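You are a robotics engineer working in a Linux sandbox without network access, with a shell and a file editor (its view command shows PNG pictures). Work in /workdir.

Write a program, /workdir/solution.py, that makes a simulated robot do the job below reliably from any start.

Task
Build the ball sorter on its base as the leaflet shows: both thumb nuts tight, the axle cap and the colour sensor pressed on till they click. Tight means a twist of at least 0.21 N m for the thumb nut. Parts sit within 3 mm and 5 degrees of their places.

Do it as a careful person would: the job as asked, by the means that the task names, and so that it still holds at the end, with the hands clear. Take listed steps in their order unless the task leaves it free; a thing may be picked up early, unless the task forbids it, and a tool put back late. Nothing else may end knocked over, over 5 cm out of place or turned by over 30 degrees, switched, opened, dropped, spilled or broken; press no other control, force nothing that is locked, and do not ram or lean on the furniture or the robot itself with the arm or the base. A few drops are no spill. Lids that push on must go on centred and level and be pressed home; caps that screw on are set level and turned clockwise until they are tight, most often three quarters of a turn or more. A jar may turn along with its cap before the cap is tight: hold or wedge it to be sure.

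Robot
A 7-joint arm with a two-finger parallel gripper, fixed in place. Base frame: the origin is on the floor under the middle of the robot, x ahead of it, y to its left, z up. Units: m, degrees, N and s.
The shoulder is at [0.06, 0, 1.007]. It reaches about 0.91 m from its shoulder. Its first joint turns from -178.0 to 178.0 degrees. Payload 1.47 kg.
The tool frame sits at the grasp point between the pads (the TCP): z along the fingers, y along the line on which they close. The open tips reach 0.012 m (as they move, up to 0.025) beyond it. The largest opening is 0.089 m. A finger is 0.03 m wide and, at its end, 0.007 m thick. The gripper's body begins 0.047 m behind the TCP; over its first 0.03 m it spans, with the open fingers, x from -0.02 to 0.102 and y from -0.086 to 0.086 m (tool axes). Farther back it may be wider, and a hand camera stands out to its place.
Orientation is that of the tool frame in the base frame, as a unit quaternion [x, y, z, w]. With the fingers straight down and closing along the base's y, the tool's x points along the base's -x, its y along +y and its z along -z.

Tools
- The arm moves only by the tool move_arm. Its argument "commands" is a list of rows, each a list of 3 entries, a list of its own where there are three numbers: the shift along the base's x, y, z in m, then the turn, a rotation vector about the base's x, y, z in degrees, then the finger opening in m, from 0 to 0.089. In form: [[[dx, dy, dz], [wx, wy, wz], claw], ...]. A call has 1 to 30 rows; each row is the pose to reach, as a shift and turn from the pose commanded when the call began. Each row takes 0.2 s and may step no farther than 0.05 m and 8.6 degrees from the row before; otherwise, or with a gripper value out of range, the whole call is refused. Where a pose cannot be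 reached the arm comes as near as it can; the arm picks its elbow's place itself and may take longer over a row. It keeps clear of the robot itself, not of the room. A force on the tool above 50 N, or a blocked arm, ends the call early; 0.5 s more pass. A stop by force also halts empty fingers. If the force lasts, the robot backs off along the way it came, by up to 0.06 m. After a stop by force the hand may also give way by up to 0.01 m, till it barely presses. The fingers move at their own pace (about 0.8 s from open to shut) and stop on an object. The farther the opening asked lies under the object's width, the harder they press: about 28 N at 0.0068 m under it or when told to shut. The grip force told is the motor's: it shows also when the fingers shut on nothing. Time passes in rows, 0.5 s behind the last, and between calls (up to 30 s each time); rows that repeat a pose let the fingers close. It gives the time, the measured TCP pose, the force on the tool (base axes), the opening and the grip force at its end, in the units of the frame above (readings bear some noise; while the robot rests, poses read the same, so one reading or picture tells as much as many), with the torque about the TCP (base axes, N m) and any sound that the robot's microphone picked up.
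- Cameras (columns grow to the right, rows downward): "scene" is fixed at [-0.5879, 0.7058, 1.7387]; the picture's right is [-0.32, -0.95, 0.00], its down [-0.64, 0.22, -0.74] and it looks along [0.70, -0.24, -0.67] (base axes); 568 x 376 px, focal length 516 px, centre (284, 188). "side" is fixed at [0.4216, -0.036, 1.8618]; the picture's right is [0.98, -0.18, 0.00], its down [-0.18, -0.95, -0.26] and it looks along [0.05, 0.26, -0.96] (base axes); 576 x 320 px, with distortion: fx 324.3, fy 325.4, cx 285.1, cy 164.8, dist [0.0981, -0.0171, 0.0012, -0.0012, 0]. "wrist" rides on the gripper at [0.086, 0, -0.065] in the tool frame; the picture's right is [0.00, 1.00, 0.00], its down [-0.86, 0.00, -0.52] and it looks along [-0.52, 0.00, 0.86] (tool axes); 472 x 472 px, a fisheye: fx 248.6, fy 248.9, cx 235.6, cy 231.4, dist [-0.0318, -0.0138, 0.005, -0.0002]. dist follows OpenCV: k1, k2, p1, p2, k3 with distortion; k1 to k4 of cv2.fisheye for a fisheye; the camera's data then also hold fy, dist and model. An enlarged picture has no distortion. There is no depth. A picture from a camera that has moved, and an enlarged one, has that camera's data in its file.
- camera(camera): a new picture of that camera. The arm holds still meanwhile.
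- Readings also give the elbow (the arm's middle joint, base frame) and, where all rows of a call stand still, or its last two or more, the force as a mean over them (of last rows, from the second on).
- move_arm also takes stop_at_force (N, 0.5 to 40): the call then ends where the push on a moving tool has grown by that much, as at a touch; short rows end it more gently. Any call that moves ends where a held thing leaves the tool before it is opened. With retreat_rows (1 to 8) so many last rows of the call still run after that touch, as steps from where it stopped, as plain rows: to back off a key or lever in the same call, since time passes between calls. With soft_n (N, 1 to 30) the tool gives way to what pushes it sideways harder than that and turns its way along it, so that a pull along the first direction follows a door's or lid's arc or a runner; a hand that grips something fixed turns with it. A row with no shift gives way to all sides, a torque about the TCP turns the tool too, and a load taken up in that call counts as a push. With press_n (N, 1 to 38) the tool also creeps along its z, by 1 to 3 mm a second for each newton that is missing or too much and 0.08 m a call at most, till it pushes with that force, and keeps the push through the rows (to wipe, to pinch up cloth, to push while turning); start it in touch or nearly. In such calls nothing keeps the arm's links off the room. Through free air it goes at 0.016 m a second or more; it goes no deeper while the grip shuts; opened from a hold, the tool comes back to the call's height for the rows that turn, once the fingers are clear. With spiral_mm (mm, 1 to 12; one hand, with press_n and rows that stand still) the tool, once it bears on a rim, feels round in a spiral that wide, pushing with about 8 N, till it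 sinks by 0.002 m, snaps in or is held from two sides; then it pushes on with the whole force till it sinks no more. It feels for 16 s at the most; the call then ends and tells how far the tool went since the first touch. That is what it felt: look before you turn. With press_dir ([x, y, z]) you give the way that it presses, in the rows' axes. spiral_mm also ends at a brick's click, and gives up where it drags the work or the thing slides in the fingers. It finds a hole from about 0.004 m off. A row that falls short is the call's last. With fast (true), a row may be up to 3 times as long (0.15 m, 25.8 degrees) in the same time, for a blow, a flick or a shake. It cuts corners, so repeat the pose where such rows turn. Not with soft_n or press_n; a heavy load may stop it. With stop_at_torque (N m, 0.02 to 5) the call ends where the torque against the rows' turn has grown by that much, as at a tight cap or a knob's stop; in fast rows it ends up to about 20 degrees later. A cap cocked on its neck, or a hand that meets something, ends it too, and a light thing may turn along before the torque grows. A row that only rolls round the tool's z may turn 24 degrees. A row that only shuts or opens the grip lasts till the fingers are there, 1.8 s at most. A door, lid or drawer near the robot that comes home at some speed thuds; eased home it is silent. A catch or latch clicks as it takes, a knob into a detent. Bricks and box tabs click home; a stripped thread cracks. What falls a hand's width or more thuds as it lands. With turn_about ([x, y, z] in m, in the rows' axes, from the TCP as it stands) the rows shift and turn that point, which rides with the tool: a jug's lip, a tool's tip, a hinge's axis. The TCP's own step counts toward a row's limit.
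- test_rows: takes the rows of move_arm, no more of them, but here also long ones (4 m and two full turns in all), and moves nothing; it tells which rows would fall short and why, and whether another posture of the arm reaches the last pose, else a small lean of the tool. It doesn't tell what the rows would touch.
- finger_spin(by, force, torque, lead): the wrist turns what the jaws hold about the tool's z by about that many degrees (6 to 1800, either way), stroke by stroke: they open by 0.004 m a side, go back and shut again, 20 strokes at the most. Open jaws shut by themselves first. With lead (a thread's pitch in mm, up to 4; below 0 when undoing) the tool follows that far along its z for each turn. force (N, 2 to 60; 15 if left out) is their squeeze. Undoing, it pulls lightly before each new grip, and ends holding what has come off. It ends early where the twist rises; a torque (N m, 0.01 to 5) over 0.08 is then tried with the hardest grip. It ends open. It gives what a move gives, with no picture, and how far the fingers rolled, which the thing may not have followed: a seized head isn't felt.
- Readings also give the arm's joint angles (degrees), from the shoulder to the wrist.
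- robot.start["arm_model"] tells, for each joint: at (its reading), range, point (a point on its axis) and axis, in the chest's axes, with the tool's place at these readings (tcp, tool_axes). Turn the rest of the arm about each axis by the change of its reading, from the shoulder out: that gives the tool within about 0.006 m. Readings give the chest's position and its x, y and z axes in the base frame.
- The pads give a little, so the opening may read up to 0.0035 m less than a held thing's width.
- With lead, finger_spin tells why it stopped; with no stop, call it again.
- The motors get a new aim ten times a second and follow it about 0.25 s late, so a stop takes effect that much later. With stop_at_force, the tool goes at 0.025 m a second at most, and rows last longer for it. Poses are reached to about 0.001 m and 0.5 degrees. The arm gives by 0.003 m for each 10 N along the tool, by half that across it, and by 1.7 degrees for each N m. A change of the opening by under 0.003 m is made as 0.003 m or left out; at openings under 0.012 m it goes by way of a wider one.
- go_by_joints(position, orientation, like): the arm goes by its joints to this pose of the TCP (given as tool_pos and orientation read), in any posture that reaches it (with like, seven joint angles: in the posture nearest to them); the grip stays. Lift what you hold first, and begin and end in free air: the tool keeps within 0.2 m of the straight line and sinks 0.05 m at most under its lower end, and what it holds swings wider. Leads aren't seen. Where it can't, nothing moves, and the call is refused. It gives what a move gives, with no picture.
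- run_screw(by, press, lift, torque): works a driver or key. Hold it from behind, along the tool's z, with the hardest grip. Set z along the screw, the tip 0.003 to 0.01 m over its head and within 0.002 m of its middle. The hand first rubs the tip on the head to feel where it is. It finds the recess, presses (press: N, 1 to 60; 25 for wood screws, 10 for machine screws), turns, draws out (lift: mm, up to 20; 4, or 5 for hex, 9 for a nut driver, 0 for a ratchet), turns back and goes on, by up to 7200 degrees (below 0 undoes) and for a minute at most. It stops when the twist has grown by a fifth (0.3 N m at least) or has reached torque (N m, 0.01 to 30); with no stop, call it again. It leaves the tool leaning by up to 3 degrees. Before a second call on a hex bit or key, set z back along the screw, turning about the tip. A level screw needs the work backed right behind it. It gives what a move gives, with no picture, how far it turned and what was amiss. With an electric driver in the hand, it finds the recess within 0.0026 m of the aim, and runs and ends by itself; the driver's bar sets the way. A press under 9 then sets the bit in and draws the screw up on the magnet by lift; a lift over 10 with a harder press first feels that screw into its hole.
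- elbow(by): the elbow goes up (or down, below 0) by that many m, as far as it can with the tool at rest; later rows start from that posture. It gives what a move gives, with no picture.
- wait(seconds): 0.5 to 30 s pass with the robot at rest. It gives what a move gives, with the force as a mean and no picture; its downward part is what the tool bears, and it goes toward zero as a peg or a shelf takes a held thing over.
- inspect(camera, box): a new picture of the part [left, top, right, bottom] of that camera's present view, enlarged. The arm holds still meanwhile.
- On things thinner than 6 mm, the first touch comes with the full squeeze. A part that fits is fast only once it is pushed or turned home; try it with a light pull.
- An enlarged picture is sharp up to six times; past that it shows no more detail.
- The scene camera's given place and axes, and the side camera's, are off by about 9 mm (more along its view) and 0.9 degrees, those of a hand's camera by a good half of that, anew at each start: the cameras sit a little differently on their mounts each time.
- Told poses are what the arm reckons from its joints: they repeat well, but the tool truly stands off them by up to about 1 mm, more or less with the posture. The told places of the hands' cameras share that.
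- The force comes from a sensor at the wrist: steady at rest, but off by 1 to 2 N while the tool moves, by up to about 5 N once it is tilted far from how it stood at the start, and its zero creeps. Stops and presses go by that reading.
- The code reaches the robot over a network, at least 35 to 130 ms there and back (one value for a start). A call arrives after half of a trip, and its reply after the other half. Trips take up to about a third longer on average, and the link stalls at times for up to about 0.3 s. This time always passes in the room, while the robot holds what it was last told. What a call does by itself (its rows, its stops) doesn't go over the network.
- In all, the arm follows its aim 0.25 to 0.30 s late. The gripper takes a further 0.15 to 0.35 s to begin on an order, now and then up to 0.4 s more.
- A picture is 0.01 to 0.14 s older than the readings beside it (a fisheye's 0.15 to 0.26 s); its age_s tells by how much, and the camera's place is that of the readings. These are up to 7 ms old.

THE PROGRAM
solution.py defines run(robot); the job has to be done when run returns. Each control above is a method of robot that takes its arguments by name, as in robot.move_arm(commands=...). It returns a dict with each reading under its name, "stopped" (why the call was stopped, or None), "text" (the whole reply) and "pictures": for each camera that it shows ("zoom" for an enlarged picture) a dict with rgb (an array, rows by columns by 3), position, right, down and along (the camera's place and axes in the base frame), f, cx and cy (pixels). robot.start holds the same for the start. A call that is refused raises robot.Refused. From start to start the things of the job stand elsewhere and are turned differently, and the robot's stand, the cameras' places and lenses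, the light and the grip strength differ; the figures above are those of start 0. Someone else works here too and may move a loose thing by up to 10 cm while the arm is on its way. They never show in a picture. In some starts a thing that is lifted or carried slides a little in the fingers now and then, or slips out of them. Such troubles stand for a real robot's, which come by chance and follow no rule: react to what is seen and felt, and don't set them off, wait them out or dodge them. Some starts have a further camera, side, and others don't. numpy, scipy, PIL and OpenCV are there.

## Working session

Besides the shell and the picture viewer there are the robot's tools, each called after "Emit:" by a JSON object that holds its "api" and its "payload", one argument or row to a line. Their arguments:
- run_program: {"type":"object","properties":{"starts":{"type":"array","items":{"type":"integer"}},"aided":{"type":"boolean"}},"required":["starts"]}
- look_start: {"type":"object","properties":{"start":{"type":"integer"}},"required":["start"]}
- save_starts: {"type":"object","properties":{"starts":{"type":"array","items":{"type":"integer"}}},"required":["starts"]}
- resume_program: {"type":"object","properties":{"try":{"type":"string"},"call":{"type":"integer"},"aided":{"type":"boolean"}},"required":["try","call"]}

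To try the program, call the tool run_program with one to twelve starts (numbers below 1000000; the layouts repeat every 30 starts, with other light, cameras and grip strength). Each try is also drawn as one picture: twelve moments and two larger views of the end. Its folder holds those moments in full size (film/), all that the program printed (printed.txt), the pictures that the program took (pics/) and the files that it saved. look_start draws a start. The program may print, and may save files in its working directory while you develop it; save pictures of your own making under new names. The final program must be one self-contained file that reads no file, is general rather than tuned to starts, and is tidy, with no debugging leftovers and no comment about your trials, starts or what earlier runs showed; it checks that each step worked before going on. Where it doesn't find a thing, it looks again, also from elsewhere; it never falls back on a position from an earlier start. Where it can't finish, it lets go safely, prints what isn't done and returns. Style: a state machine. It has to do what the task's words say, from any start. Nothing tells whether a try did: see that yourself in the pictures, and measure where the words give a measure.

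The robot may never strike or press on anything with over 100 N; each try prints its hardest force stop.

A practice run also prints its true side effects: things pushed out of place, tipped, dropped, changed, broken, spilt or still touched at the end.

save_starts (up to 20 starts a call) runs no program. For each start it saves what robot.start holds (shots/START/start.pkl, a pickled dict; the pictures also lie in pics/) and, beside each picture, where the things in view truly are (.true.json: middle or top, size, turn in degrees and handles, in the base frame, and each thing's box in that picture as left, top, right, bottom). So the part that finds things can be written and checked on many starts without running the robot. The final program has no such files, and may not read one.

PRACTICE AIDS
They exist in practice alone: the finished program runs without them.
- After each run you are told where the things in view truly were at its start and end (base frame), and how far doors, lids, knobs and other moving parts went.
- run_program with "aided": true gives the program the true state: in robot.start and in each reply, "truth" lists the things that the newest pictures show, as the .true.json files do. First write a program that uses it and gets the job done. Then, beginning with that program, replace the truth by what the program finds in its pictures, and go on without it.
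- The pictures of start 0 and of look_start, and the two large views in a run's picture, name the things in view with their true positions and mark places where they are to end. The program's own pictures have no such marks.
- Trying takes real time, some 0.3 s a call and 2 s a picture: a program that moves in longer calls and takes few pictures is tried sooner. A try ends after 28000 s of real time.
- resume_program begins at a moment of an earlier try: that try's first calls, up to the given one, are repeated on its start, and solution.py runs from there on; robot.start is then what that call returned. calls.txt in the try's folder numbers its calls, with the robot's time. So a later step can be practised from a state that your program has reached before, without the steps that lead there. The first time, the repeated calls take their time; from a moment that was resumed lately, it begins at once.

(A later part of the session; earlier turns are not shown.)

```bash
cd /workdir && cat dev/find.py && cat dev/sight.py
```

```text
from sight import *
from kit import *

HUES = {"yellow": (9, 60), "orange": (-13, 9), "red": (-60, -13), "green": (80, 135), "teal": (135, 168), "blue": (168, 240)}
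FOUND = 0.25


def tint(rgb):
    """Warmth, greenness and brightness; the first two hardly change with light and shade."""
    red, green, blue = np.moveaxis(np.log(rgb + np.float32(8)), -1, 0)
    return np.stack([red - blue, green - (red + blue) / 2, (red + green + blue) / 3], axis=-1)


class Palette:
    """Sorts pixels by colour, with the bare base as grey and the table round it as the background."""

    def __init__(self, pictures, base):
        grid = np.mgrid[-0.2:0.2:0.004, -0.2:0.12:0.004].reshape(2, -1).T
        beyond = np.max(np.abs(grid - (0, -0.042)) - (0.128, 0.112), axis=1)
        colours, places = [], []
        for p in pictures:
            uv = p.project(apply(base, np.c_[grid, np.where(beyond < 0, 0, -BASE_HEIGHT)])).round().astype(int)
            inside = ((uv >= 0) & (uv < p.size)).all(1)
            colours.append(p.rgb[uv[inside, 1], uv[inside, 0]])
            places.append(beyond[inside])
        colours, places = np.vstack(colours), np.concatenate(places)
        self.grey = np.median(tint(colours[(places < -0.008) & (colours.max(1) < 235)]), axis=0)
        self.table = np.median(tint(colours[places > 0.012]), axis=0)

    def masks(self, picture):
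        if "colours" not in picture.maps:
            shade = tint(cv2.GaussianBlur(picture.rgb.astype(np.float32), (0, 0), 1.0))
            warm, green = np.moveaxis(shade[..., :2] - self.grey[:2], -1, 0)
            vivid, hue = np.hypot(warm, green) > 0.3, wrap(np.degrees(np.arctan2(green, warm)) - 90) + 90
            table = np.linalg.norm(shade[..., :2] - self.table[:2], axis=-1) < 0.085
            light = shade[..., 2] - (np.median(shade[table, 2]) if table.any() else self.table[2])
            masks = {name: vivid & (hue >= low) & (hue < high) for name, (low, high) in HUES.items()}
            plain = ~vivid & ~table
            masks.update(table=table, grey=plain, white=plain & (light > 0),
                         black=(plain & (light < 0.25)) | (~vivid & (light < -0.8)), mixed=plain | masks["yellow"])
            picture.maps["colours"] = masks
        return picture.maps["colours"]


def silhouette(picture, triangles):
    mask = np.zeros(picture.rgb.shape[:2], np.uint8)
    local = apply(inverse(picture.camera), triangles)
    front = np.sum(np.cross(local[:, 1] - local[:, 0], local[:, 2] - local[:, 0]) * local[:, 0], axis=1) < 0
    for corners in picture.pixels(local[front & (local[..., 2].min(1) > 0.005)]).clip(-9000, 9000):
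        cv2.fillConvexPoly(mask, (corners * 16).astype(np.int32), 1, shift=4)
    return mask.view(bool)


def grown(mask, pixels):
    side = 2 * max(int(round(pixels)), 1) + 1
    return cv2.dilate(mask.view(np.uint8), np.ones((side, side), np.uint8)).view(bool)


def pixel_size(picture, point):
    return max(apply(inverse(picture.camera), point)[2], 0.03) / picture.f


def screened(picture):
    """The pixels taken up by the hand and by other known things that stand in the way."""
    if picture.maps.get("blockers") is not picture.blockers:
        picture.maps.update(blockers=picture.blockers, screened=silhouette(picture, np.vstack(picture.blockers)))
    return picture.maps["screened"]


def rate(picture, palette, kind, T, scenery):
    """How well a picture bears out a part at T (0 to 1); None where too little of it is in view."""
    uv = picture.project(apply(T, kind.shape.points))
    if np.mean(((uv > 2) & (uv < picture.size - 3)).all(1)) < (0.5 if kind is DECK else 0.9):
        return None
    triangles = kind.rough.triangles(T)
    upward = unit(np.cross(triangles[:, 1] - triangles[:, 0], triangles[:, 2] - triangles[:, 0]))[:, 2] > 0.3
    body, top = silhouette(picture, triangles), silhouette(picture, triangles[upward])
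    if not top.any() or screened(picture)[body].mean() > 0.25:
        return None
    pixel = pixel_size(picture, T[:3, 3])
    mask = palette.masks(picture)[kind.colour]
    around = grown(body, 0.006 / pixel) & ~grown(body, 0.002 / pixel) & ~screened(picture) & ~scenery
    light = picture.tone.mean(2)
    alike = mask[around] & (np.abs(light[around] - np.median(light[top])) < 0.45)
    fill, spill = mask[top & ~screened(picture)].mean(), alike.sum() / (around.sum() + 1)
    return support(picture, detail(picture, kind, T), T) * fill * (1 - spill) ** 2


def blobs(picture, mask, table, kind, z):
    """Spots where a patch of about the part's size stands out in the mask, with bare table near."""
    pixel = pixel_size(picture, picture.on_plane(picture.size / 2, z))
    half = np.sqrt(kind.size[0] * kind.size[1]) / 2 / pixel
    shrink = max(half / 4, 1.0)
    small = cv2.resize(np.dstack([mask, table]).astype(np.float32), None, fx=1 / shrink, fy=1 / shrink,
                       interpolation=cv2.INTER_AREA)
    inner, outer = (cv2.GaussianBlur(small, (0, 0), k * half / shrink, borderType=cv2.BORDER_CONSTANT) for k in (0.7, 1.6))
    response = (inner - outer)[..., 0]
    peaks = np.argwhere((response > 0.2) & (response >= cv2.dilate(response, np.ones((7, 7)))) & (outer[..., 1] > 0.15))
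    return [picture.on_plane((peak[::-1] + 0.5) * shrink - 0.5, z) for peak in peaks]


def turnings(kind, rest, point):
    """The part in the resting pose `rest` with its middle over the point, in every heading that looks different."""
    period = 360 if rest[2, 2] ** 2 < 0.99 else 0 if kind.round else kind.period
    turned = [pose(yaw=yaw) @ rest for yaw in np.arange(0, period or 1, np.clip(0.55 / kind.size.max(), 4, 15))]
    return [pose(np.r_[(point - apply(T, kind.middle))[:2], 0]) @ T for T in turned]


def fit_near(picture, kind, point, rest):
    """The best fits of a part that lies in the resting pose `rest` with its middle near the point."""
    length = kind.size.max()
    found = search(picture, kind.rough, turnings(kind, rest, point), 0.01 + 0.25 * length, 0.0007 + length / 130)
    return [refit([picture], kind, T, kind is DECK) for score, T in found[:3] if score > max(0.25, 0.85 * found[0][0])]


def likely_points(pictures, focus, kind, grid):
    """The few points of a grid round which all pictures show the most edges in focus."""
    score = np.ones(len(grid))
    for picture, weight in zip(pictures, focus):
        edges = edge_maps(picture, 2).max(0).clip(0) * cv2.resize(weight, None, fx=0.5, fy=0.5) ** 2
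        density = cv2.GaussianBlur(edges, (0, 0), 0.4 * kind.size.mean() / pixel_size(picture, grid.mean(0)) / 2,
                                   borderType=cv2.BORDER_CONSTANT)
        u, v = (picture.project(grid) / 2).astype(int).clip(0, np.array(density.shape[::-1]) - 1).T
        score *= density[v, u] + 0.01
    points, least = [], 0.15 * score.max()
    while len(points) < 3 and score.max() > least:
        points.append(grid[score.argmax()])
        score[np.linalg.norm(grid - points[-1], axis=1) < 0.6 * kind.size.max()] = 0
    return points


def fit_any(pictures, focus, kind, point):
    """The best fits of a part in any attitude with its middle near the point."""
    length = kind.size.max()
    span, grain = 0.01 + 0.25 * length, 0.0007 + length / 130
    guesses = [raised(T, point[2] - apply(T, kind.middle)[2]) for tilt in kind.tilts for T in turnings(kind, tilt, point)]
    fits = []
    for _, T in search(pictures[0], kind.rough, guesses, span, grain, focus=focus[0])[:120]:
        views = [search(p, kind.rough, [T], span, grain, focus=weight) for p, weight in zip(pictures, focus)]
        if all(views):
            middle = meeting([p.camera[:3, 3] for p in pictures], [apply(view[0][1], kind.middle) for view in views])
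            fits.append((sum(view[0][0] for view in views), pose(middle - apply(T, kind.middle)) @ T))
    fits.sort(key=lambda fit: -fit[0])
    return [refit(pictures, kind, refit(pictures, kind, T, True), True) for _, T in fits[:8]]


def novelty(pictures, focus, kind, T):
    """How much of a part's outline lies in focus."""
    weights = [weight[tuple(p.outline(kind.rough, T, 4)[2].round().astype(int).T[::-1])] for p, weight in zip(pictures, focus)]
    return np.concatenate(weights + [[0]]).mean()


def detail(picture, kind, T):
    """The part's shape as finely as the picture can show it."""
    return kind.shape if pixel_size(picture, T[:3, 3]) < 0.0005 else kind.rough


def polish(pictures, kind, T, doubt, frame, reaches=(4, 3, 2)):
    """Refines a part's pose; a gear is first turned to match its teeth."""
    sharpest = min(pictures, key=lambda picture: pixel_size(picture, T[:3, 3]))
    shape = detail(sharpest, kind, T)
    if shape is not kind.rough:
        turned = [T @ pose(yaw=kind.period * k / 5) for k in range(-2, 3)]
        T = search(sharpest, shape, turned, 0.0015, 0.0003, frame[:3, 2])[0][1]
    return refine(pictures, shape, T, doubt, reaches, frame)


def refit(pictures, kind, T, free=False):
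    """Improves the pose of a loose part; unless it is `free`, it keeps its height and its slant."""
    doubt = (4, 4, 6, 4, 4, 4) if free else (3, 3, 0, 0, 0, 6 if kind.period or T[2, 2] ** 2 < 0.99 else 0)
    return polish(pictures, kind, T, doubt, pose(apply(T, kind.middle)), (8, 5, 3, 3, 2) if free else (4, 3, 2))


def nudge(picture, kind, T, span=0.004):
    """Finds a part that should lie within `span` of T."""
    found = search(picture, kind.rough, [T], span, 0.0005)
    return refit([picture], kind, found[0][1]) if found else T


def find_held(picture, kind, expected, pads):
    """Where a part sits between the pads: as expected, slid a little, or swung right round. Returns (support, pose)."""
    def fit(lengths, swings, rolls, span, doubt):
        level = hand_pose(pads[:3, 3], heading(pads[:, 1]) + 90)
        guesses = [about(pads, pose((0, 0, dz), turn=(0, swing, 0))) @ about(level, pose(turn=(roll, 0, 0))) @ expected
                   for dz in lengths for swing in swings for roll in rolls]
        fits = [T for _, T in search(picture, kind.rough, guesses, span, 0.0004 + 0.0004 * (span > 0.01), pads[:3, 2])]
        fits = fits[:3 + len(guesses) // 100]
        for _ in range(1 + (span > 0.01)):
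            fits = [polish([picture], kind, T, doubt, pads, (10, 6, 4, 3, 2)) for T in fits]
        return max(((support(picture, kind.shape, T), T) for T in fits), key=lambda fit: fit[0], default=(0, expected))

    best = fit([0], [0], [0], 0.003, (1, 0.5, 0.15, 0.2, 0.4, 1))
    slid = fit((0, 0.002, 0.004, 0.007), (0, -3, 3, -6, 6, -10, 10, -15, 15, -21, 21), [0], 0.005, (1, 0.5, 1, 0.2, 3, 1))
    picture.stages = [best, slid]  #D
    best = slid if slid[0] > best[0] + 0.08 else best
    if best[0] < 0.6:
        swung = fit((0, 0.005, 0.01), range(-48, 49, 6), range(-24, 25, 6), 0.014, (3, 2, 3, 4, 4, 3))
        picture.stages.append(swung)  #D
        best = swung if swung[0] > best[0] + 0.15 else best
    return best
from geo import *
from arm import *

BINS = 8


def edge_maps(picture, shrink):
    """For each of eight directions, how clearly the picture has an edge that way near each pixel."""
    if shrink not in picture.maps:
        tone = cv2.resize(picture.tone, None, fx=1 / shrink, fy=1 / shrink, interpolation=cv2.INTER_AREA)
        grey = tone.mean(2, keepdims=True)
        tone = np.dstack([grey, tone - grey])
        gx, gy = cv2.Sobel(tone, -1, 1, 0) / 4, cv2.Sobel(tone, -1, 0, 1) / 4
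        xx, xy, yy = (gx * gx).sum(2), (gx * gy).sum(2), (gy * gy).sum(2)
        power, direction = xx + yy, 0.5 * np.arctan2(2 * xy, xx - yy)
        maps = []
        for k in range(BINS):
            response = power / (power + 0.06 ** 2) * np.cos(direction - k * np.pi / BINS) ** 8
            maps.append(cv2.GaussianBlur(cv2.dilate(response.astype(np.float32), np.ones((3, 3))), (0, 0), 0.8))
        picture.maps[shrink] = np.array(maps) - 0.5 * cv2.blur(np.mean(maps, axis=0), (9, 9))
    return picture.maps[shrink]


def search(picture, shape, guesses, span, grain=0.001, plane=(0, 0, 1), focus=None):
    """Slides the outline of each guessed pose up to `span` within a plane; returns (score, pose), best first.

    `focus` weighs the picture's edges, pixel by pixel.
    """
    middle = (shape.points.min(0) + shape.points.max(0)) / 2
    eye = picture.camera[:3, 3]
    pixel = np.linalg.norm(apply(guesses[0], middle) - eye) / picture.f
    shrink = int(np.clip(round(grain / pixel), 1, 6))
    reach = int(span / pixel / shrink) + 1
    maps = edge_maps(picture, shrink)
    if focus is not None:
        maps = maps * cv2.resize(focus, maps.shape[:0:-1], interpolation=cv2.INTER_AREA)
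    maps = np.pad(maps, ((0, 0), (reach, reach), (reach, reach)))
    spacing = 2.0 * shrink if span < 0.005 else max(2.0 * shrink, np.ptp(shape.points, axis=0).max() / pixel / 28)
    found = []
    for T in guesses:
        _, _, uv, normal = picture.outline(shape, T, spacing)
        if len(uv) < 12:
            continue
        bins = np.round(np.arctan2(normal[:, 1], normal[:, 0]) / np.pi * BINS).astype(int) % BINS
        total = np.zeros((2 * reach + 1,) * 2, np.float32)
        for (u, v), k in zip(((uv + 0.5) // shrink).astype(int).clip(0, picture.size // shrink - 1), bins):
            total += maps[k, v:v + 2 * reach + 1, u:u + 2 * reach + 1]
        row, column = np.unravel_index(total.argmax(), total.shape)
        centre = apply(T, middle)
        ray = picture.rays(picture.project(centre) + shrink * np.array([column - reach, row - reach]))
        shift = eye + ray * ((centre - eye) @ plane) / (ray @ plane) - centre
        found.append((total.max() / (len(uv) + 4), pose(shift) @ T))
    return sorted(found, key=lambda item: -item[0])


def small_move(x):
    """The pose for a shift in mm and a turn in degrees."""
    return pose(x[:3] * MM, turn=x[3:6])


def align(pictures, shape, placement, spread, reaches, first=None):
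    """Fits a shape's edges to the pictures' edges.

    placement(x) gives the shape's pose and the cameras' poses for parameters x, expected within `spread` of zero.
    """
    spread = np.maximum(np.asarray(spread, float), 1e-4)
    x = np.zeros(len(spread)) if first is None else first
    for reach in reaches:
        T, cameras = placement(x)
        samples = []
        for picture, camera in zip(pictures, cameras):
            picture.camera = camera
            edge, t, uv, normal = picture.outline(shape, T, 4)
            offset, weight = picture.match(uv, normal, reach)
            ends = shape.points[shape.edges[edge]]
            samples.append((ends[:, 0] + (ends[:, 1] - ends[:, 0]) * t[:, None], normal,
                            np.sum(uv * normal, axis=1) + offset, weight))

        def misses(y):
            body, eyes = placement(y)
            return np.concatenate([np.sum(p.pixels(apply(inverse(eye) @ body, points)) * normal, axis=1) - goal
                                   for p, eye, (points, normal, goal, _) in zip(pictures, eyes, samples)])

        miss = misses(x)
        jacobian = np.stack([(misses(x + 0.01 * e) - miss) / 0.01 if s > 1e-3 else 0 * miss
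                             for e, s in zip(np.eye(len(x)), spread)], axis=1)
        trust, step = np.concatenate([s[3] for s in samples]), np.zeros(len(x))
        for scale in (1.0, 0.6, 0.4, 0.3, 0.25, 0.25):
            weight = 0.3 * trust / (1 + ((miss + jacobian @ step) / (reach * scale)) ** 2) ** 2
            step = -np.linalg.solve(jacobian.T @ (jacobian * weight[:, None]) + np.diag(spread ** -2),
                                    jacobian.T @ (weight * miss) + x / spread ** 2)
        x = x + step
    for picture, camera in zip(pictures, placement(x)[1]):
        picture.camera = camera
    return x


def refine(pictures, shape, T, spread, reaches=(8, 5, 3, 3, 2), frame=None):
    """Improves a pose; `spread` is its doubt in mm and degrees along the axes of `frame`."""
    frame = pose(T[:3, 3]) if frame is None else frame
    cameras, local = [p.camera for p in pictures], inverse(frame) @ T
    x = align(pictures, shape, lambda y: (frame @ small_move(y) @ local, cameras), spread, reaches)
    return frame @ small_move(x) @ local


def support(picture, shape, T):
    """The share of a shape's visible outline that the picture bears out."""
    _, _, uv, normal = picture.outline(shape, T, 3)
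    offset, weight = picture.match(uv, normal, 2)
    return float(np.sum(weight * np.exp(-(offset / 1.5) ** 2)) / (len(uv) + 10))


class Eye:
    """The hand camera."""

    def __init__(self, robot, arm):
        self.robot, self.arm = robot, arm
        if "wrist" not in robot.start["pictures"]: return  #D
        self.lens = robot.start["pictures"]["wrist"]
        self.mounts = [inverse(arm.pose) @ Picture(self.lens).told]
        self.correction = np.eye(4)

    @property
    def told_mount(self):
        mount = np.median(self.mounts, axis=0)
        mount[:3, :3] = Rotation.from_matrix(np.array(self.mounts)[:, :3, :3]).mean().as_matrix()
        return mount

    @property
    def mount(self):
        return self.told_mount @ self.correction

    def stand(self, point, distance, yaw, pitch=0.0):
        """The tool pose from which the point lies on the camera's axis."""
        T = hand_pose((0, 0, 0), yaw, pitch)
        return pose(point - apply(T @ self.mount, (0, 0, distance))) @ T

    def vantage(self, point, distance, turn, slope, allowed):
        """A tool pose within easy reach from which the camera looks at the point, about `slope` off the plumb line."""
        plumb = np.degrees(np.arctan2(-self.mount[0, 2], self.mount[2, 2]))
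        poses = [self.stand(point, distance * farther, bearing(point) + turn * share, plumb - slope + lean)
                 for farther in (1, 1.2, 1.4) for share in (1, 0.6, 0.3, 0) for lean in sorted(range(-50, 36, 5), key=abs)]
        best = next((T for T in poses if easy(T) and allowed(T)), None)
        return min(poses, key=lambda T: (not allowed(T), stretch(T))) if best is None else best

    def look(self, point, half):
        """An enlarged picture that spans `half` to either side of the point."""
        local = apply(inverse(self.arm.pose @ self.mount), point)
        depth = max(local[2], 0.03)
        corners = (local[:2] + half * np.array([(-1, -1), (-1, 1), (1, -1), (1, 1)])) / depth
        lens = self.lens
        matrix = np.array([[lens["f"], 0, lens["cx"]], [0, lens["fy"], lens["cy"]], [0, 0, 1.0]])
        uv = cv2.fisheye.distortPoints(corners[None], matrix, np.asarray(lens["dist"], float))[0]
        size = np.array(lens["rgb"].shape[1::-1])
        box = np.r_[np.clip(uv.min(0), 0, size - 40), np.clip(uv.max(0), 40, size)]
        reply = self.robot.inspect(camera="wrist", box=box.round().astype(int).tolist())
        picture = Picture(reply["pictures"]["zoom"])
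        picture.truth = reply.get("truth")  #D
        if len(self.mounts) < 30:
            self.mounts.append(inverse(self.arm.pose) @ picture.told)
        picture.camera = picture.told @ self.correction
        picture.tool = picture.told @ inverse(self.told_mount)
        picture.blockers = [hand_triangles(picture.tool, self.arm.opening)]
        return picture

    def calibrate(self, pictures, shape, T, height_doubt):
        """Finds how the camera really sits, and the pose of the shape that all pictures show."""
        def placement(x):
            correction = self.correction @ small_move(x[6:12])
            return (T @ small_move(x[:6]),
                    [pose(x[12 + 3 * k:15 + 3 * k] * MM) @ p.told @ correction for k, p in enumerate(pictures)])

        def misses(scaled):
            body, cameras = placement(scaled * spread)
            return np.concatenate([scaled] + [(p.pixels(apply(inverse(camera) @ body, marks)) - uv).ravel()
                                              for p, camera, uv in zip(pictures, cameras, seen)])

        marks, seen = shape.points[:8], []
        for p in pictures:
            p.camera = p.told @ self.correction
            alone = refine([p], shape, search(p, shape, [T], 0.035, 0.0015)[0][1], (5, 5, 10, 1, 1, 2))
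            seen.append(p.project(apply(alone, marks)))
        spread = np.r_[10, 10, height_doubt, 0, 0, 5, 6, 6, 6, 1, 1, 1, np.full(3 * len(pictures), 0.3)]
        first = least_squares(misses, np.zeros(len(spread)), loss="soft_l1").x * spread
        x = align(pictures, shape, placement, spread, (4, 3, 3, 2), first)
        T = placement(x)[0]
        self.correction = self.correction @ small_move(x[6:12])
        return T
```

```bash
cd /workdir && sed -n 1,300p dev/job.py
```

```text
from functools import partial
from plan import *

TABLE_HEIGHT = 0.74
NUT_TORQUE, NUT_PITCH, NUT_TRAVEL = 0.3, 1.25, 0.007
PROBES = ((-1, 0), (1, 0), (0, 1), (0, -1), (-2, 0), (2, 0))
TRIES_PER_STEP = 16


class GiveUp(Exception):
    pass


class Job:
    """The state machine: each state is a method that returns the next state."""

    def __init__(self, robot):
        self.robot = robot
        self.arm = Arm(robot)
        self.eye = Eye(robot, self.arm)
        self.room = self.step = self.part = self.grasp = self.held = self.goal = None
        self.last_seen, self.entry = None, 0.0
        self.tries = self.searches = self.jams = 0
        self.failed_grasps, self.hemmed, self.redone = [], [], []
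        self.felt_home = self.finished = False

    def run(self):
        state = self.find_base
        state = resume(self) or state  #D
        while state:
            try:
                state = state()
            except Dropped:
                state = self.recover

    # Moving and looking

    def go(self, T):
        """Travels over everything to T; tells whether it got there."""
        arm = self.arm
        for retry in (False, True):
            if retry or (arm.tangled() and not arm.load):
                log(self, 'unwind', arm.joints)  #D
                arm.unwind()
            cloud = hand_cloud(round(max(arm.opening, arm.claw), 3))
            if arm.load:
                cloud = np.vstack([cloud, apply(self.held, self.part.kind.rough.cloud(0.004))])
            path = route(arm.aim, T, cloud, self.room.relief(), arm.load) if self.room else [arm.aim] + sweep(arm.aim, T)
            legs = [straight(arm.aim, path[0], 0.025)] if path[0][2, 3] > arm.aim[2, 3] + 0.002 else []
            legs += [path[1:] + path[-1:]] + ([straight(path[-1], T, 0.02) + [T]] if path[-1][2, 3] > T[2, 3] + 0.001 else [])
            if not any(arm.follow(leg) for leg in legs):
                return True
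            log(self, 'go failed', arm.reply['stopped'], delta(T, arm.pose), arm.joints)  #D
            if not reachable(T):
                break
        return False

    def view(self, point, distance, half, turn=0.0, slope=0.0):
        relief = self.room and self.room.relief()
        self.go(self.eye.vantage(point, distance, turn, slope,
                                 lambda T: not relief or relief.gap(apply(T, hand_cloud(WIDE)), 25) > 0.015))
        return self.eye.look(point, half)

    def view_table(self, turn=0.0):
        across = np.linspace(0.46, -0.46, 5)
        return [self.view(apply(self.room.base, (x, y, -BASE_HEIGHT)), 0.44, 0.21, turn)
                for y, row in ((0.13, across), (-0.13, across[::-1])) for x in row]

    def view_part(self, point, kind, all_round):
        """A picture from above and a slanting one, or three of these."""
        half = max(0.07, 0.65 * kind.size.max())
        pictures = [self.view(point, 0.30, max(half, 0.14))]
        for turn in (0, 110, -110) if all_round else (0,):
            pictures.append(self.view(point, 0.16 + half, half, turn, 38 if all_round else 30))
        return pictures

    def sight_base(self, picture):
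        """Corrects the base's pose by a picture taken close to it."""
        room = self.room
        before = room.base  #D
        room.base = refine([picture], room.assembly(), room.base, (1, 1, 1, 0, 0, 0.2), (6, 4, 3, 2))
        self.note = 'base ' + delta(before, room.base) + ' %.2f' % support(picture, room.assembly(), room.base)  #D

    def sight_held(self):
        """Measures how the part sits in the fingers; tells whether it could."""
        room, kind = self.room, self.part.kind
        middle = apply(self.arm.pose, (0, 0, 0.02) if kind is DECK else apply(self.held, kind.middle))
        picture = self.eye.look(middle, np.clip(0.7 * kind.size.max(), 0.025, 0.075))
        expected, pads = picture.tool @ self.held, picture.tool @ pose((0, 0, tip_length(self.arm.opening) - 0.008))
        whole = len(picture.outline(kind.rough, expected, 4)[0])
        picture.blockers = picture.blockers + [room.assembly().triangles(room.base)]
        score, T = find_held(picture, kind, expected, pads)
        log(self, 'held', delta(pads, T @ inverse(expected) @ pads), 'sup', ' '.join('%.2f' % a for a, _ in picture.stages), true(self, picture, kind, T))  #D
        keep(self, 'held', [picture], [(kind.shape, T)])  #D
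        if len(picture.outline(kind.rough, expected, 4)[0]) < 0.6 * whole or score < 0.2:
            return False
        self.held = inverse(picture.tool) @ T
        return True

    def over_goal(self, height, opening):
        """The upright tool pose with the fingertips at that height in the fitted part, closing along it."""
        T = self.room.base @ self.goal
        tips = apply(T, (0, 0, height + tip_length(opening)))
        yaws = [bearing(tips)] if self.step.kind.round else [heading(T[:, 1]), heading(-T[:, 1])]
        return min((hand_pose(tips, yaw) for yaw in yaws), key=lambda T: abs(wrist_turn(T)))

    # States: getting ready

    def find_base(self):
        self.arm.unwind()
        scene = Picture(self.robot.start["pictures"]["scene"])
        ahead = bearing(scene.on_plane(scene.centre, TABLE_HEIGHT))
        for offset in (0, 25, -25, 50, -40):
            point = polar(0.55, ahead + offset, TABLE_HEIGHT + BASE_HEIGHT)
            picture = self.view(point, 0.55, 0.36)
            score, base = search(picture, BASE, [pose(point, yaw) for yaw in range(0, 360, 4)], 0.25, 0.0028)[0]
            base = refine([picture], BASE, base, (20, 20, 5, 0, 0, 5))
            if score > 0.55 and support(picture, BASE, base) > 0.5:
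                self.calibrate(base)
                return self.survey
        raise GiveUp("the base was not found")

    def calibrate(self, base):
        """Learns the camera's seat from five views of the base, and the base's height from a light touch."""
        arm, eye = self.arm, self.eye
        middle, pictures = apply(base, (0, -0.04, 0)), []
        for turn, pitch, distance in ((-130, -20, 0.36), (-60, 20, 0.33), (0, 0, 0.30), (60, -15, 0.33), (130, 20, 0.36)):
            self.go(eye.stand(middle, distance, bearing(middle) + turn, pitch))
            pictures.append(eye.look(middle, 0.14))
        base = eye.calibrate(pictures, BASE, base, 10)
        seen = base[2, 3]  #D
        bare = hand_pose(apply(base, (0, -0.125, tip_length(0))), heading(-base[:3, 1]) + 90)
        self.go(raised(bare, 0.16))
        arm.grip(0)
        arm.line(raised(bare, 0.006))
        if arm.line(raised(bare, -0.006), 0.0007, stop_at_force=3):
            base[2, 3] = arm.pose[2, 3] - tip_length(0)
        log(self, 'touch %.4f seen %.4f' % (base[2, 3], seen))  #D
        arm.rise(0.02)
        close = eye.look(apply(arm.pose, (0, 0, 0.05)), 0.08)
        arm.line(raised(bare, 0.16))
        arm.grip(WIDE)
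        pickle.dump([{a: v for a, v in p.__dict__.items() if a not in ('tone', 'maps')} for p in pictures + [close]] + [base.copy(), eye.correction], open('cal.pkl', 'wb'))  #D
        base = eye.calibrate(pictures + [close], BASE, base, 0.15)
        log(self, 'cal', base[:3, 3].round(4), (eye.correction[:3, 3] * 1000).round(1), [round(support(p, BASE, base), 2) for p in pictures])  #D
        self.room = Room(base, Palette(pictures, base))

    def survey(self):
        room = self.room
        picture = self.view(apply(room.base, (0, 0.17, 0)), 0.55, 0.36)
        guesses = [room.base @ pose((x, 0.22, -BASE_HEIGHT), yaw) for x in (-0.1, 0, 0.1) for yaw in range(-12, 13, 2)]
        room.leaflet = refine([picture], LEAFLET, search(picture, LEAFLET, guesses, 0.08, 0.002)[0][1], (10, 10, 0, 0, 0, 2))
        pictures = self.view_table()
        room.observe(pictures)
        room.trace_stand(pictures)
        log(self, 'survey', len(room.loose()), len(room.spots), 'min %.2f' % min(s.score for s in room.loose()))  #D
        if DEV.get('study'): return study(self)  #D
        return self.next_step

    def next_step(self):
        checkpoint(self)  #D
        self.step = next((step for step in STEPS if step not in self.room.fitted), None)
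        self.tries = self.searches = 0
        self.failed_grasps, self.felt_home, self.finished, self.arm.heard = [], False, False, ""
        self.last_seen = self.room.base[:3, 3]
        self.hemmed = hemmed_in(self.room) if self.step and self.step.kind is DECK else []
        if self.hemmed: log(self, 'hemmed', [s.kind.name for s in self.hemmed])  #D
        if DEV.get('until', 99) <= len(self.room.fitted): return None  #D
        return self.locate if self.step else self.review

    # States: finding and taking a part

    def candidates(self):
        """The parts to deal with: first any that this step would hem in, then those that it calls for."""
        loose = sorted(self.room.loose(), key=lambda s: (not s.free, s.upright, radius(s.middle)))
        early = [s for s in loose if s.kind is not self.step.kind and any(map(s.overlaps, self.hemmed))]
        return early * (self.tries < TRIES_PER_STEP / 2) + [s for s in loose if s.kind is self.step.kind]

    def locate(self):
        """Looks closely at the part."""
        room = self.room
        self.tries += 1
        if self.tries > TRIES_PER_STEP:
            raise GiveUp("no try at it succeeded")
        if not self.candidates():
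            return self.search
        kind, point = self.candidates()[0].kind, self.candidates()[0].middle
        self.last_seen = point
        self.arm.claw = WIDE
        pictures = self.view_part(point, kind, kind in room.upset)
        room.observe(pictures)
        self.part = next((s for s in self.candidates() if np.linalg.norm(s.middle - point) < 0.03), None)
        keep(self, 'locate', pictures, [(s.kind.shape, s.pose) for s in room.loose()])  #D
        if self.part is None:
            log(self, 'not there')  #D
            return self.locate
        log(self, 'at', self.part.middle.round(3), 'tilt %.0f' % slant(self.part.pose[2, 2]), 'free' * self.part.free, [(s.kind.name, round(float(s.score), 2)) for spot in room.spots if self.part in spot for s in spot], true(self, pictures[0], kind, self.part.pose))  #D
        if self.part.kind is self.step.kind and self.step.met(inverse(room.place(self.step)) @ self.part.pose):
            self.goal = inverse(room.base) @ self.part.pose
            room.forget(self.part)
            return self.secure
        return self.choose_grasp

    def search(self):
        """Looks for a part that has fallen or been moved: round about, on top of things, then all over the table."""
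        room, kind = self.room, self.step.kind
        self.searches += 1
        self.arm.claw = WIDE
        room.upset.add(kind)
        pictures = [self.view(self.last_seen, 0.42, 0.22, turn, slope) for turn, slope in ((0, 0), (40 * self.searches % 120, 20))]
        room.observe(pictures)
        keep(self, 'search', pictures, [(s.kind.shape, s.pose) for s in room.loose()])  #D
        lost = [other for other in dict.fromkeys(room.wanted()) if other in room.upset and room.misses(other, 0.4)]
        if lost:
            pictures = [self.view(self.last_seen, 0.33, 0.15, turn, slope) for turn, slope in ((0, 0), (100, 20), (-100, 20))]
            seats = [room.place(self.step) if self.goal is None else room.base @ self.goal]
            for other in lost:
                room.hunt(pictures, other, self.last_seen, seats * (other is kind))
            keep(self, 'hunt', pictures, [(s.kind.shape, s.pose) for s in room.loose()])  #D
        if room.misses(kind):
            room.observe(self.view_table(turn=wrap(60 * self.searches, 180)))
        if room.misses(kind) and self.felt_home and self.secured():
            room.fitted[self.step] = self.goal
            return self.next_step
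        log(self, 'search', [(s.middle.round(3), round(slant(s.pose[2, 2])), s.free, round(float(s.score), 2)) for s in self.candidates()])  #D
        if not self.candidates() and self.searches > 3:
            raise GiveUp("it was not found")
        return self.locate

    def recover(self):
        """Takes stock after a part has slipped out of the fingers."""
        arm, room = self.arm, self.room
        log(self, 'DROPPED at', (inverse(room.base) @ arm.pose @ self.held)[:3, 3].round(3), arm.reply['stopped'])  #D
        fell = apply(arm.pose @ self.held, self.part.kind.middle)
        self.last_seen = np.r_[fell[:2], fell[2] - room.relief().gap(fell[None], 6)]
        room.upset |= {self.part.kind} | {s.kind for s in room.loose() if np.linalg.norm(s.middle - self.last_seen) < 0.1}
        self.felt_home = False
        arm.rise(0.05)
        return self.search

    def choose_grasp(self):
        """Prefers a grasp that takes the part to its place; else one to right it, fetch it, clear a neighbour or turn it."""
        room, part = self.room, self.part
        neighbours = [s for s in room.loose() if s is not part and np.linalg.norm(s.middle - part.middle) < 0.1]
        neighbours.sort(key=lambda s: np.linalg.norm(s.middle - part.middle))
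        plans = [(part, "fit")] * bool(part.upright and part.kind is self.step.kind) + [(s, "move") for s in [part] + neighbours]
        if topple_due(self): plans = [(part, "move")]  #D
        for self.part, purpose in plans + [(part, "turn")]:
            kind, reliefs = self.part.kind, (room.relief(self.part, [self.part]), room.relief(self.part))
            if purpose == "fit":
                options = grasps(self.part, kind.grips, partial(placing, kind, room.place(self.step), relief=reliefs[1]), *reliefs)
            elif purpose == "move":
                options = grasps(self.part, [*kind.grips, *kind.spare], partial(laying, kind), *reliefs)
            else:
                options = pinches(self.part, *reliefs)
            options = [grasp for grasp in options if sum(map(grasp.resembles, self.failed_grasps)) < 2]
            if options:
                self.grasp = min(options, key=lambda grasp: grasp.cost + 2 * sum(map(grasp.resembles, self.failed_grasps)))
                log(self, 'grasp', kind.name, purpose, 'w %.0f cost %.1f lean %.0f roll %.0f' % (self.grasp.width * 1000, self.grasp.cost, slant(-self.grasp.tool[2, 2]), wrist_turn(self.grasp.tool)))  #D
                return partial(self.pick, self.carry if purpose == "fit" else self.lay_down)
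        log(self, 'no grasp')  #D
        self.failed_grasps = []
        room.upset.add(part.kind)
        return self.locate

    def pick(self, then):
        arm, room, part, grasp = self.arm, self.room, self.part, self.grasp
        arm.claw = min(grasp.width + PICK_PLAY, WIDE)
        height = apply(part.pose, part.kind.shape.points)[:, 2].max() - apply(grasp.tool, hand_cloud(0.03))[:, 2].min() + 0.02
        if not self.go(raised(grasp.tool, height)):
            return self.miss
        picture = self.eye.look(apply(grasp.tool, (0, 0, 0.02)), 0.07)
        seen = nudge(picture, part.kind, part.pose)
        keep(self, 'pregrasp', [picture], [(part.kind.shape, seen)])  #D
        log(self, 'pre', delta(part.pose, seen), 'sup %.2f' % support(picture, part.kind.shape, seen), 'J', arm.joints)  #D
        if support(picture, part.kind.shape, seen) < 0.2:
            self.failed_grasps.append(grasp)
            return self.locate
        tool = seen @ inverse(part.pose) @ grasp.tool
        if arm.follow(straight(raised(tool, height - 0.005), tool, 0.004) + [tool], stop_at_force=6):
            log(self, 'blocked', arm.reply['stopped'], delta(tool, arm.pose))  #D
            arm.line(raised(tool, height))
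            return self.miss
        arm.grip(0)
        if abs(arm.opening - grasp.width) > 0.003:
            log(self, 'wrong width %.4f' % arm.opening, delta(tool, arm.pose))  #D
            arm.grip(max(grasp.width, arm.opening) + PICK_PLAY)
            arm.line(raised(tool, height))
            return self.miss
        arm.load, self.jams, self.felt_home = arm.opening, 0, False
        self.held = pose((inverse(arm.pose) @ tool)[:3, 3] * (1, 0, 1)) @ grasp.held
        room.forget(part)
        arm.rise(0.02, 0.01)
        if topple_due(self): topple(self)  #D
        return then

    def miss(self):
        self.failed_grasps.append(self.grasp)
        self.room.upset.add(self.part.kind)
        return self.locate
```

```bash
cd /workdir && sed -n 300,570p dev/job.py
```

```text
        return self.locate

    def lay_down(self):
        """Sets the held part down in a clearing, as upright as the hand can turn it."""
        arm, room, kind = self.arm, self.room, self.part.kind
        relief, width = room.relief(), self.grasp.width
        way = laying(kind, self.held, width)
        local = way[1] if way else raised(hand_pose((0, 0, 0), 0), 0.04)
        for point in room.clearings(arm.pose[:3, 3])[:200]:
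            tools = {turn: pose(point, bearing(point) + turn) @ local for turn in (90, -90, 60, -60, 120, -120, 30, -30)}
            best = cheapest((cost + abs(abs(turn) - 90) / 30 + abs(wrist_turn(T) - wrist_turn(arm.pose)) / 400, T)
                            for turn, T in tools.items() if relief.gap(apply(T @ self.held, kind.shape.cloud()), 12) > -0.002
                            if (cost := hand_cost(T, width + RELEASE_PLAY, relief, relief)) is not None)
            if best and self.go(raised(best[1], 0.02)):
                break
        else:
            raise GiveUp("there is no room to set it down")
        arm.follow(straight(arm.aim, raised(best[1], 0.004), 0.004) + straight(raised(best[1], 0.004), best[1], 0.001), stop_at_force=4)
        left = Sighting(kind, arm.pose @ self.held, FOUND * 1.1, True)
        log(self, 'laid', kind.name, 'tilt %.0f lean %.0f' % (slant(left.pose[2, 2]), slant(-arm.pose[2, 2])), delta(best[1], arm.pose), (arm.reply['stopped'] or '')[:30])  #D
        arm.grip(width + RELEASE_PLAY)
        room.record([left])
        arm.rise(kind.size.max() / 2 + 0.03)
        if not (left.upright and self.part.upright):
            room.upset.add(kind)
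        left.free = kind is DECK
        self.failed_grasps = []
        return self.locate

    # States: fitting a part

    def carry(self):
        room, kind = self.room, self.step.kind
        relief = room.relief()
        way = placing(kind, room.place(self.step), self.held, self.grasp.width, relief)
        if way is None:
            return self.lay_down
        self.goal = inverse(room.base) @ way[1]
        self.entry = max(-relief.gap(apply(way[1], kind.shape.cloud()), 2), 0)
        return self.aim if self.go(raised(way[1] @ inverse(self.held), self.entry + 0.014)) else self.lay_down

    def aim(self):
        """Sees the held part and its place from one spot."""
        arm, room, kind, before = self.arm, self.room, self.step.kind, self.held
        for _ in range(3):
            if self.sight_held():
                break
            arm.rise(0.025)
        picture = self.eye.look(apply(arm.pose, (0, 0, 0.02)), max(0.08, 0.5 * kind.size.max()))
        picture.blockers = picture.blockers + [kind.rough.triangles(picture.tool @ self.held)]
        self.sight_base(picture)
        keep(self, 'hover', [picture], [(room.assembly(), room.base)])  #D
        change = inverse(before) @ self.held
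        if np.linalg.norm(change[:3, 3]) > 0.004 or slant(change[2, 2]) > 3:
            self.tries += 1
            return self.carry if self.tries < TRIES_PER_STEP / 2 else self.lay_down
        return self.insert

    def seat(self):
        """The tool's pose when the part is as far down as it can be pushed."""
        return raised(self.room.base @ self.goal @ inverse(self.held), NUT_TRAVEL if self.step.finish == "screw" else 0)

    def seated(self):
        return self.clicked() or self.arm.pose[2, 3] - self.seat()[2, 3] < (0.0028 if self.step.finish == "click" else 0.0015)

    def lower(self, seat, start):
        """Goes down from a height over the seat till the part bears, slowly where it enters and where it lands."""
        entered, light = max(start - 0.01, 0.005), self.step.finish == "rest"
        heights = np.r_[np.arange(start, entered, -0.0015), np.arange(entered, 0.005, -0.002 if self.step.kind is DECK else -0.004),
                        np.arange(min(start, 0.005), 0 if light else -0.016, -0.0012), [0.0] * light]
        self.arm.follow([raised(seat, height) for height in heights], stop_at_force=4 if self.step.kind is DECK else 12)

    def insert(self):
        """Lowers the part; a gear that lands on the other's teeth is rocked into mesh."""
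        arm, goal, seat = self.arm, self.room.base @ self.goal, self.seat()
        entry = self.entry - (NUT_TRAVEL if self.step.finish == "screw" else 0)
        arm.line(raised(seat, entry + 0.006))
        self.lower(seat, entry + 0.004)
        log(self, 'insert entry %.1f' % (entry * 1000), delta(seat, arm.pose), 'F', arm.reply['wrist_force'], (arm.reply['stopped'] or '')[:20], self.note)  #D
        if not self.seated() and self.step.kind is SMALL_GEAR:
            arm.press(6, [about(goal, pose(yaw=yaw)) @ arm.aim for yaw in (0, 3, 6, 9, 6, 3, 0, -3, -6, -9, -6, -3, 0, 0)])
            log(self, 'twist', delta(seat, arm.pose))  #D
        return self.wiggle if self.step.kind is DECK else self.probe

    def wiggle(self):
        """Works the deck plate down in small circles, too lightly to tip it in the fingers."""
        arm = self.arm
        for force, widest in ((4, 1.5), (5, 2.0), (6, 2.0), (6, 3.0)):
            if self.seated():
                break
            circle = [apply(pose(yaw=30 * k), (widest * MM * min(k / 8, 1), 0, 0)) for k in range(27)] + [(0, 0, 0)] * 2
            arm.press(force, [pose(shift) @ arm.aim for shift in circle])
            log(self, 'wiggle', delta(self.seat(), arm.pose), arm.reply['wrist_force'], arm.reply['ft_torque'])  #D
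        return self.feel

    def probe(self):
        """Where the part bears too soon, tries again a little to each side."""
        arm, seat = self.arm, self.seat()
        for x, y in PROBES:
            if self.seated():
                break
            beside = pose(apply(pose(yaw=heading(seat[:, 1]) + 90), (x * MM, y * MM, 0))) @ seat
            height = arm.pose[2, 3] - seat[2, 3] + 0.003
            arm.follow([raised(arm.aim, 0.003), raised(beside, height), raised(beside, height)])
            self.lower(beside, height)
            log(self, 'probe', x, y, delta(seat, arm.pose))  #D
        return self.release if self.seated() else self.feel

    def feel(self):
        """Looks whether the part is home, before and after feeling round in a spiral; else lifts it off for a new aim."""
        arm = self.arm
        for spiral in (False, True):
            if spiral:
                arm.press(12, spiral_mm=3)
                log(self, 'spiral', delta(self.seat(), arm.pose))  #D
            self.sight_held()
            offset = inverse(self.seat() @ self.held) @ arm.pose @ self.held
            log(self, 'offset', delta(np.eye(4), offset))  #D
            if self.clicked() or (offset[2, 3] < 0.003 and slant(offset[2, 2]) < 5):
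                return self.release
            if slant(offset[2, 2]) > 3.5:
                break
        self.jams += 1
        arm.rise(self.entry + 0.014 - min(offset[2, 3], arm.pose[2, 3] - self.seat()[2, 3]), 0.008)
        return self.carry if self.jams < 3 else self.lay_down

    def release(self):
        self.felt_home = True
        self.arm.grip(self.grasp.width + RELEASE_PLAY)
        self.arm.rise(self.step.kind.size[2] + 0.03)
        return self.secure

    def clicked(self):
        return self.step.finish == "click" and ("snap" in self.arm.heard or "click" in self.arm.heard)

    def secured(self):
        return self.step.finish is None or self.finished or self.clicked()

    def secure(self):
        return self.verify if self.secured() else {"screw": self.screw, "click": self.press, "rest": self.settle}[self.step.finish]

    def screw(self):
        """Spins a thumb nut down till the twist says that it is tight."""
        arm, grip = self.arm, NUT.grips[0]
        home = self.over_goal(grip.low * MM, grip.width * MM)
        arm.claw = grip.width * MM + PICK_PLAY
        if DEV.get('noscrew'): self.room.fitted[self.step] = self.goal; return self.next_step  #D
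        if not self.go(raised(home, 0.04)) or arm.line(raised(home, NUT_TRAVEL), 0.004, stop_at_force=6):
            return self.verify
        for _ in range(8):
            stopped = arm.note(self.robot.finger_spin(by=1800, force=15, torque=NUT_TORQUE, lead=NUT_PITCH))
            log(self, 'spin', delta(home, arm.pose), arm.reply.get('fingers rolled'), stopped)  #D
            arm.claw = min(arm.opening, WIDE)
            self.finished = "torque" in (stopped or "")
            if self.finished:
                break
            arm.line(pose(np.r_[(home - arm.pose)[:2, 3], max((home - arm.pose)[2, 3], 0)]) @ arm.pose)
        arm.rise(0.045)
        return self.verify

    def press(self):
        """Presses the part on with the shut fingertips."""
        arm = self.arm
        top = self.over_goal(self.step.kind.grips[0].high * MM, 0)
        self.go(raised(top, 0.035))
        arm.grip(0)
        arm.line(raised(top, -0.004), 0.002, stop_at_force=5)
        for force in (15, 25, 36):
            if not self.clicked():
                arm.press(force)
                log(self, 'press', force, delta(top, arm.pose))  #D
        arm.rise(0.04)
        arm.grip(0.04)
        return self.verify

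    def settle(self):
        """Pushes the feed tube's foot up to its peg and wipes it down flat, so that it does not tip under the hopper."""
        arm, room = self.arm, self.room
        relief = room.relief(plus=[Sighting(self.step.kind, room.base @ self.goal)])
        behind = room.base @ room.carrier(self.step) @ seat(x=-15, z=5)
        tools = [behind @ pose(turn=(roll, 0, 0)) @ pose(turn=(0, -12, 0)) @ hand_pose((-0.015, 0, tip_length(0)), yaw)
                 for roll in (0, 10, -10, 20, -20, 30, -30) for yaw in (0, 180)]
        best = cheapest((cost + slant(-T[2, 2]) / 8, T) for T in tools if (cost := hand_cost(T, 0, relief, relief)) is not None)
        log(self, 'settle', best and 'cost %.1f lean %.0f roll %.0f' % (best[0], slant(-best[1][2, 2]), wrist_turn(best[1])))  #D
        if best:
            start = raised(best[1], 0.0035)
            arm.grip(0)
            if self.go(raised(start, 0.09)) and not arm.line(start, 0.005, stop_at_force=6):
                arm.line(about(behind, seat(x=9)) @ start, 0.0005, stop_at_force=3)
                log(self, 'pushed', delta(behind, arm.pose @ inverse(start) @ behind), (arm.reply['stopped'] or '')[:20])  #D
                wipe = [arm.aim] + [about(behind, seat(x=x, z=z)) @ arm.aim for x, z in ((2.5, 0), (2.5, -2), (-1, -3.5), (-4, -3.5))]
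                arm.follow([T for A, B in zip(wipe, wipe[1:]) for T in straight(A, B, 0.0006)])
            arm.line(raised(start, 0.09))
        self.finished, arm.claw = True, WIDE
        self.go(raised(self.over_goal(self.step.kind.size[2], WIDE), 0.04))
        return self.verify

    def verify(self):
        room, kind = self.room, self.step.kind
        picture = self.eye.look(apply(room.base @ self.goal, kind.middle), max(0.09, 0.6 * kind.size.max()))
        hand = picture.blockers
        picture.blockers = hand + [kind.rough.triangles(room.base @ self.goal)]
        self.sight_base(picture)
        picture.blockers = hand + [room.assembly().triangles(room.base)]
        goal = room.base @ self.goal
        fits = [goal] + [T for _, T in search(picture, kind.rough, [goal], 0.004, 0.0005)]
        lean = 2 if self.step.finish == "rest" else 0
        fits = [polish([picture], kind, T, (1, 1, 0, lean, lean, 2 if kind.period else 0), pose(T[:3, 3])) for T in fits]
        T = max(fits, key=lambda T: support(picture, kind.shape, T))
        keep(self, 'verify', [picture], [(kind.shape, T)])  #D
        log(self, 'verify', delta(goal, T), 'sup %.2f' % support(picture, kind.shape, T), true(self, picture, kind, T))  #D
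        if lean and 1.8 < slant(T[2, 2]) < 7 and self.tries < 4:
            self.tries += 1
            return self.settle
        if support(picture, kind.shape, T) < 0.33 or not self.step.met(inverse(goal) @ T) or not self.secured():
            self.last_seen = goal[:3, 3]
            return self.search
        if kind in (FEED, HOPPER): report(self)  #D
        room.fitted[self.step] = inverse(room.base) @ T
        room.upset -= {kind} - set(room.wanted())
        self.goal = None
        return self.next_step

    def review(self):
        """Looks the finished sorter over and goes back, once, to any part that no longer shows at its place."""
        room = self.room
        self.arm.claw = WIDE
        picture = self.view(apply(room.base, (0, -0.04, 0.05)), 0.33, 0.15, 0, 25)
        self.sight_base(picture)
        keep(self, 'review', [picture], [(room.assembly(), room.base)])  #D
        hand, gone = picture.blockers, []
        for step, T in room.fitted.items():
            shape, others = step.kind.shape, [(other, U) for other, U in room.fitted.items() if other is not step]
            picture.blockers = hand + [other.kind.rough.triangles(room.base @ U) for other, U in others]
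            log(self, 'review', step.kind.name, len(picture.outline(shape, room.base @ T, 3)[0]), '%.2f' % support(picture, shape, room.base @ T), '%.2f' % support(picture, shape, nudge(picture, step.kind, room.base @ T, 0.002)))  #D
            if len(picture.outline(shape, room.base @ T, 3)[0]) > 100 and step not in self.redone:
                if support(picture, shape, nudge(picture, step.kind, room.base @ T, 0.002)) < 0.2:
                    gone.append(step)
        report(self, 'end', None)  #D
        for step in gone:
            del room.fitted[step]
        self.redone += gone
        return self.next_step if gone else None

    def let_go(self):
        """Frees the hand of whatever it holds and lifts it clear."""
        try:
            if self.arm.load:
                self.lay_down()
        except (GiveUp, Dropped):
            self.arm.grip(self.arm.opening + PICK_PLAY)
        self.arm.unwind()


def run(robot):
    job = Job(robot)
    try:
        job.run()
    except (GiveUp, robot.Refused) as reason:
        print("Stopped:", reason)
        print("Not done:", ", ".join(kind.name for kind in job.room.wanted()) if job.room else "all of it")
        job.let_go()
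```

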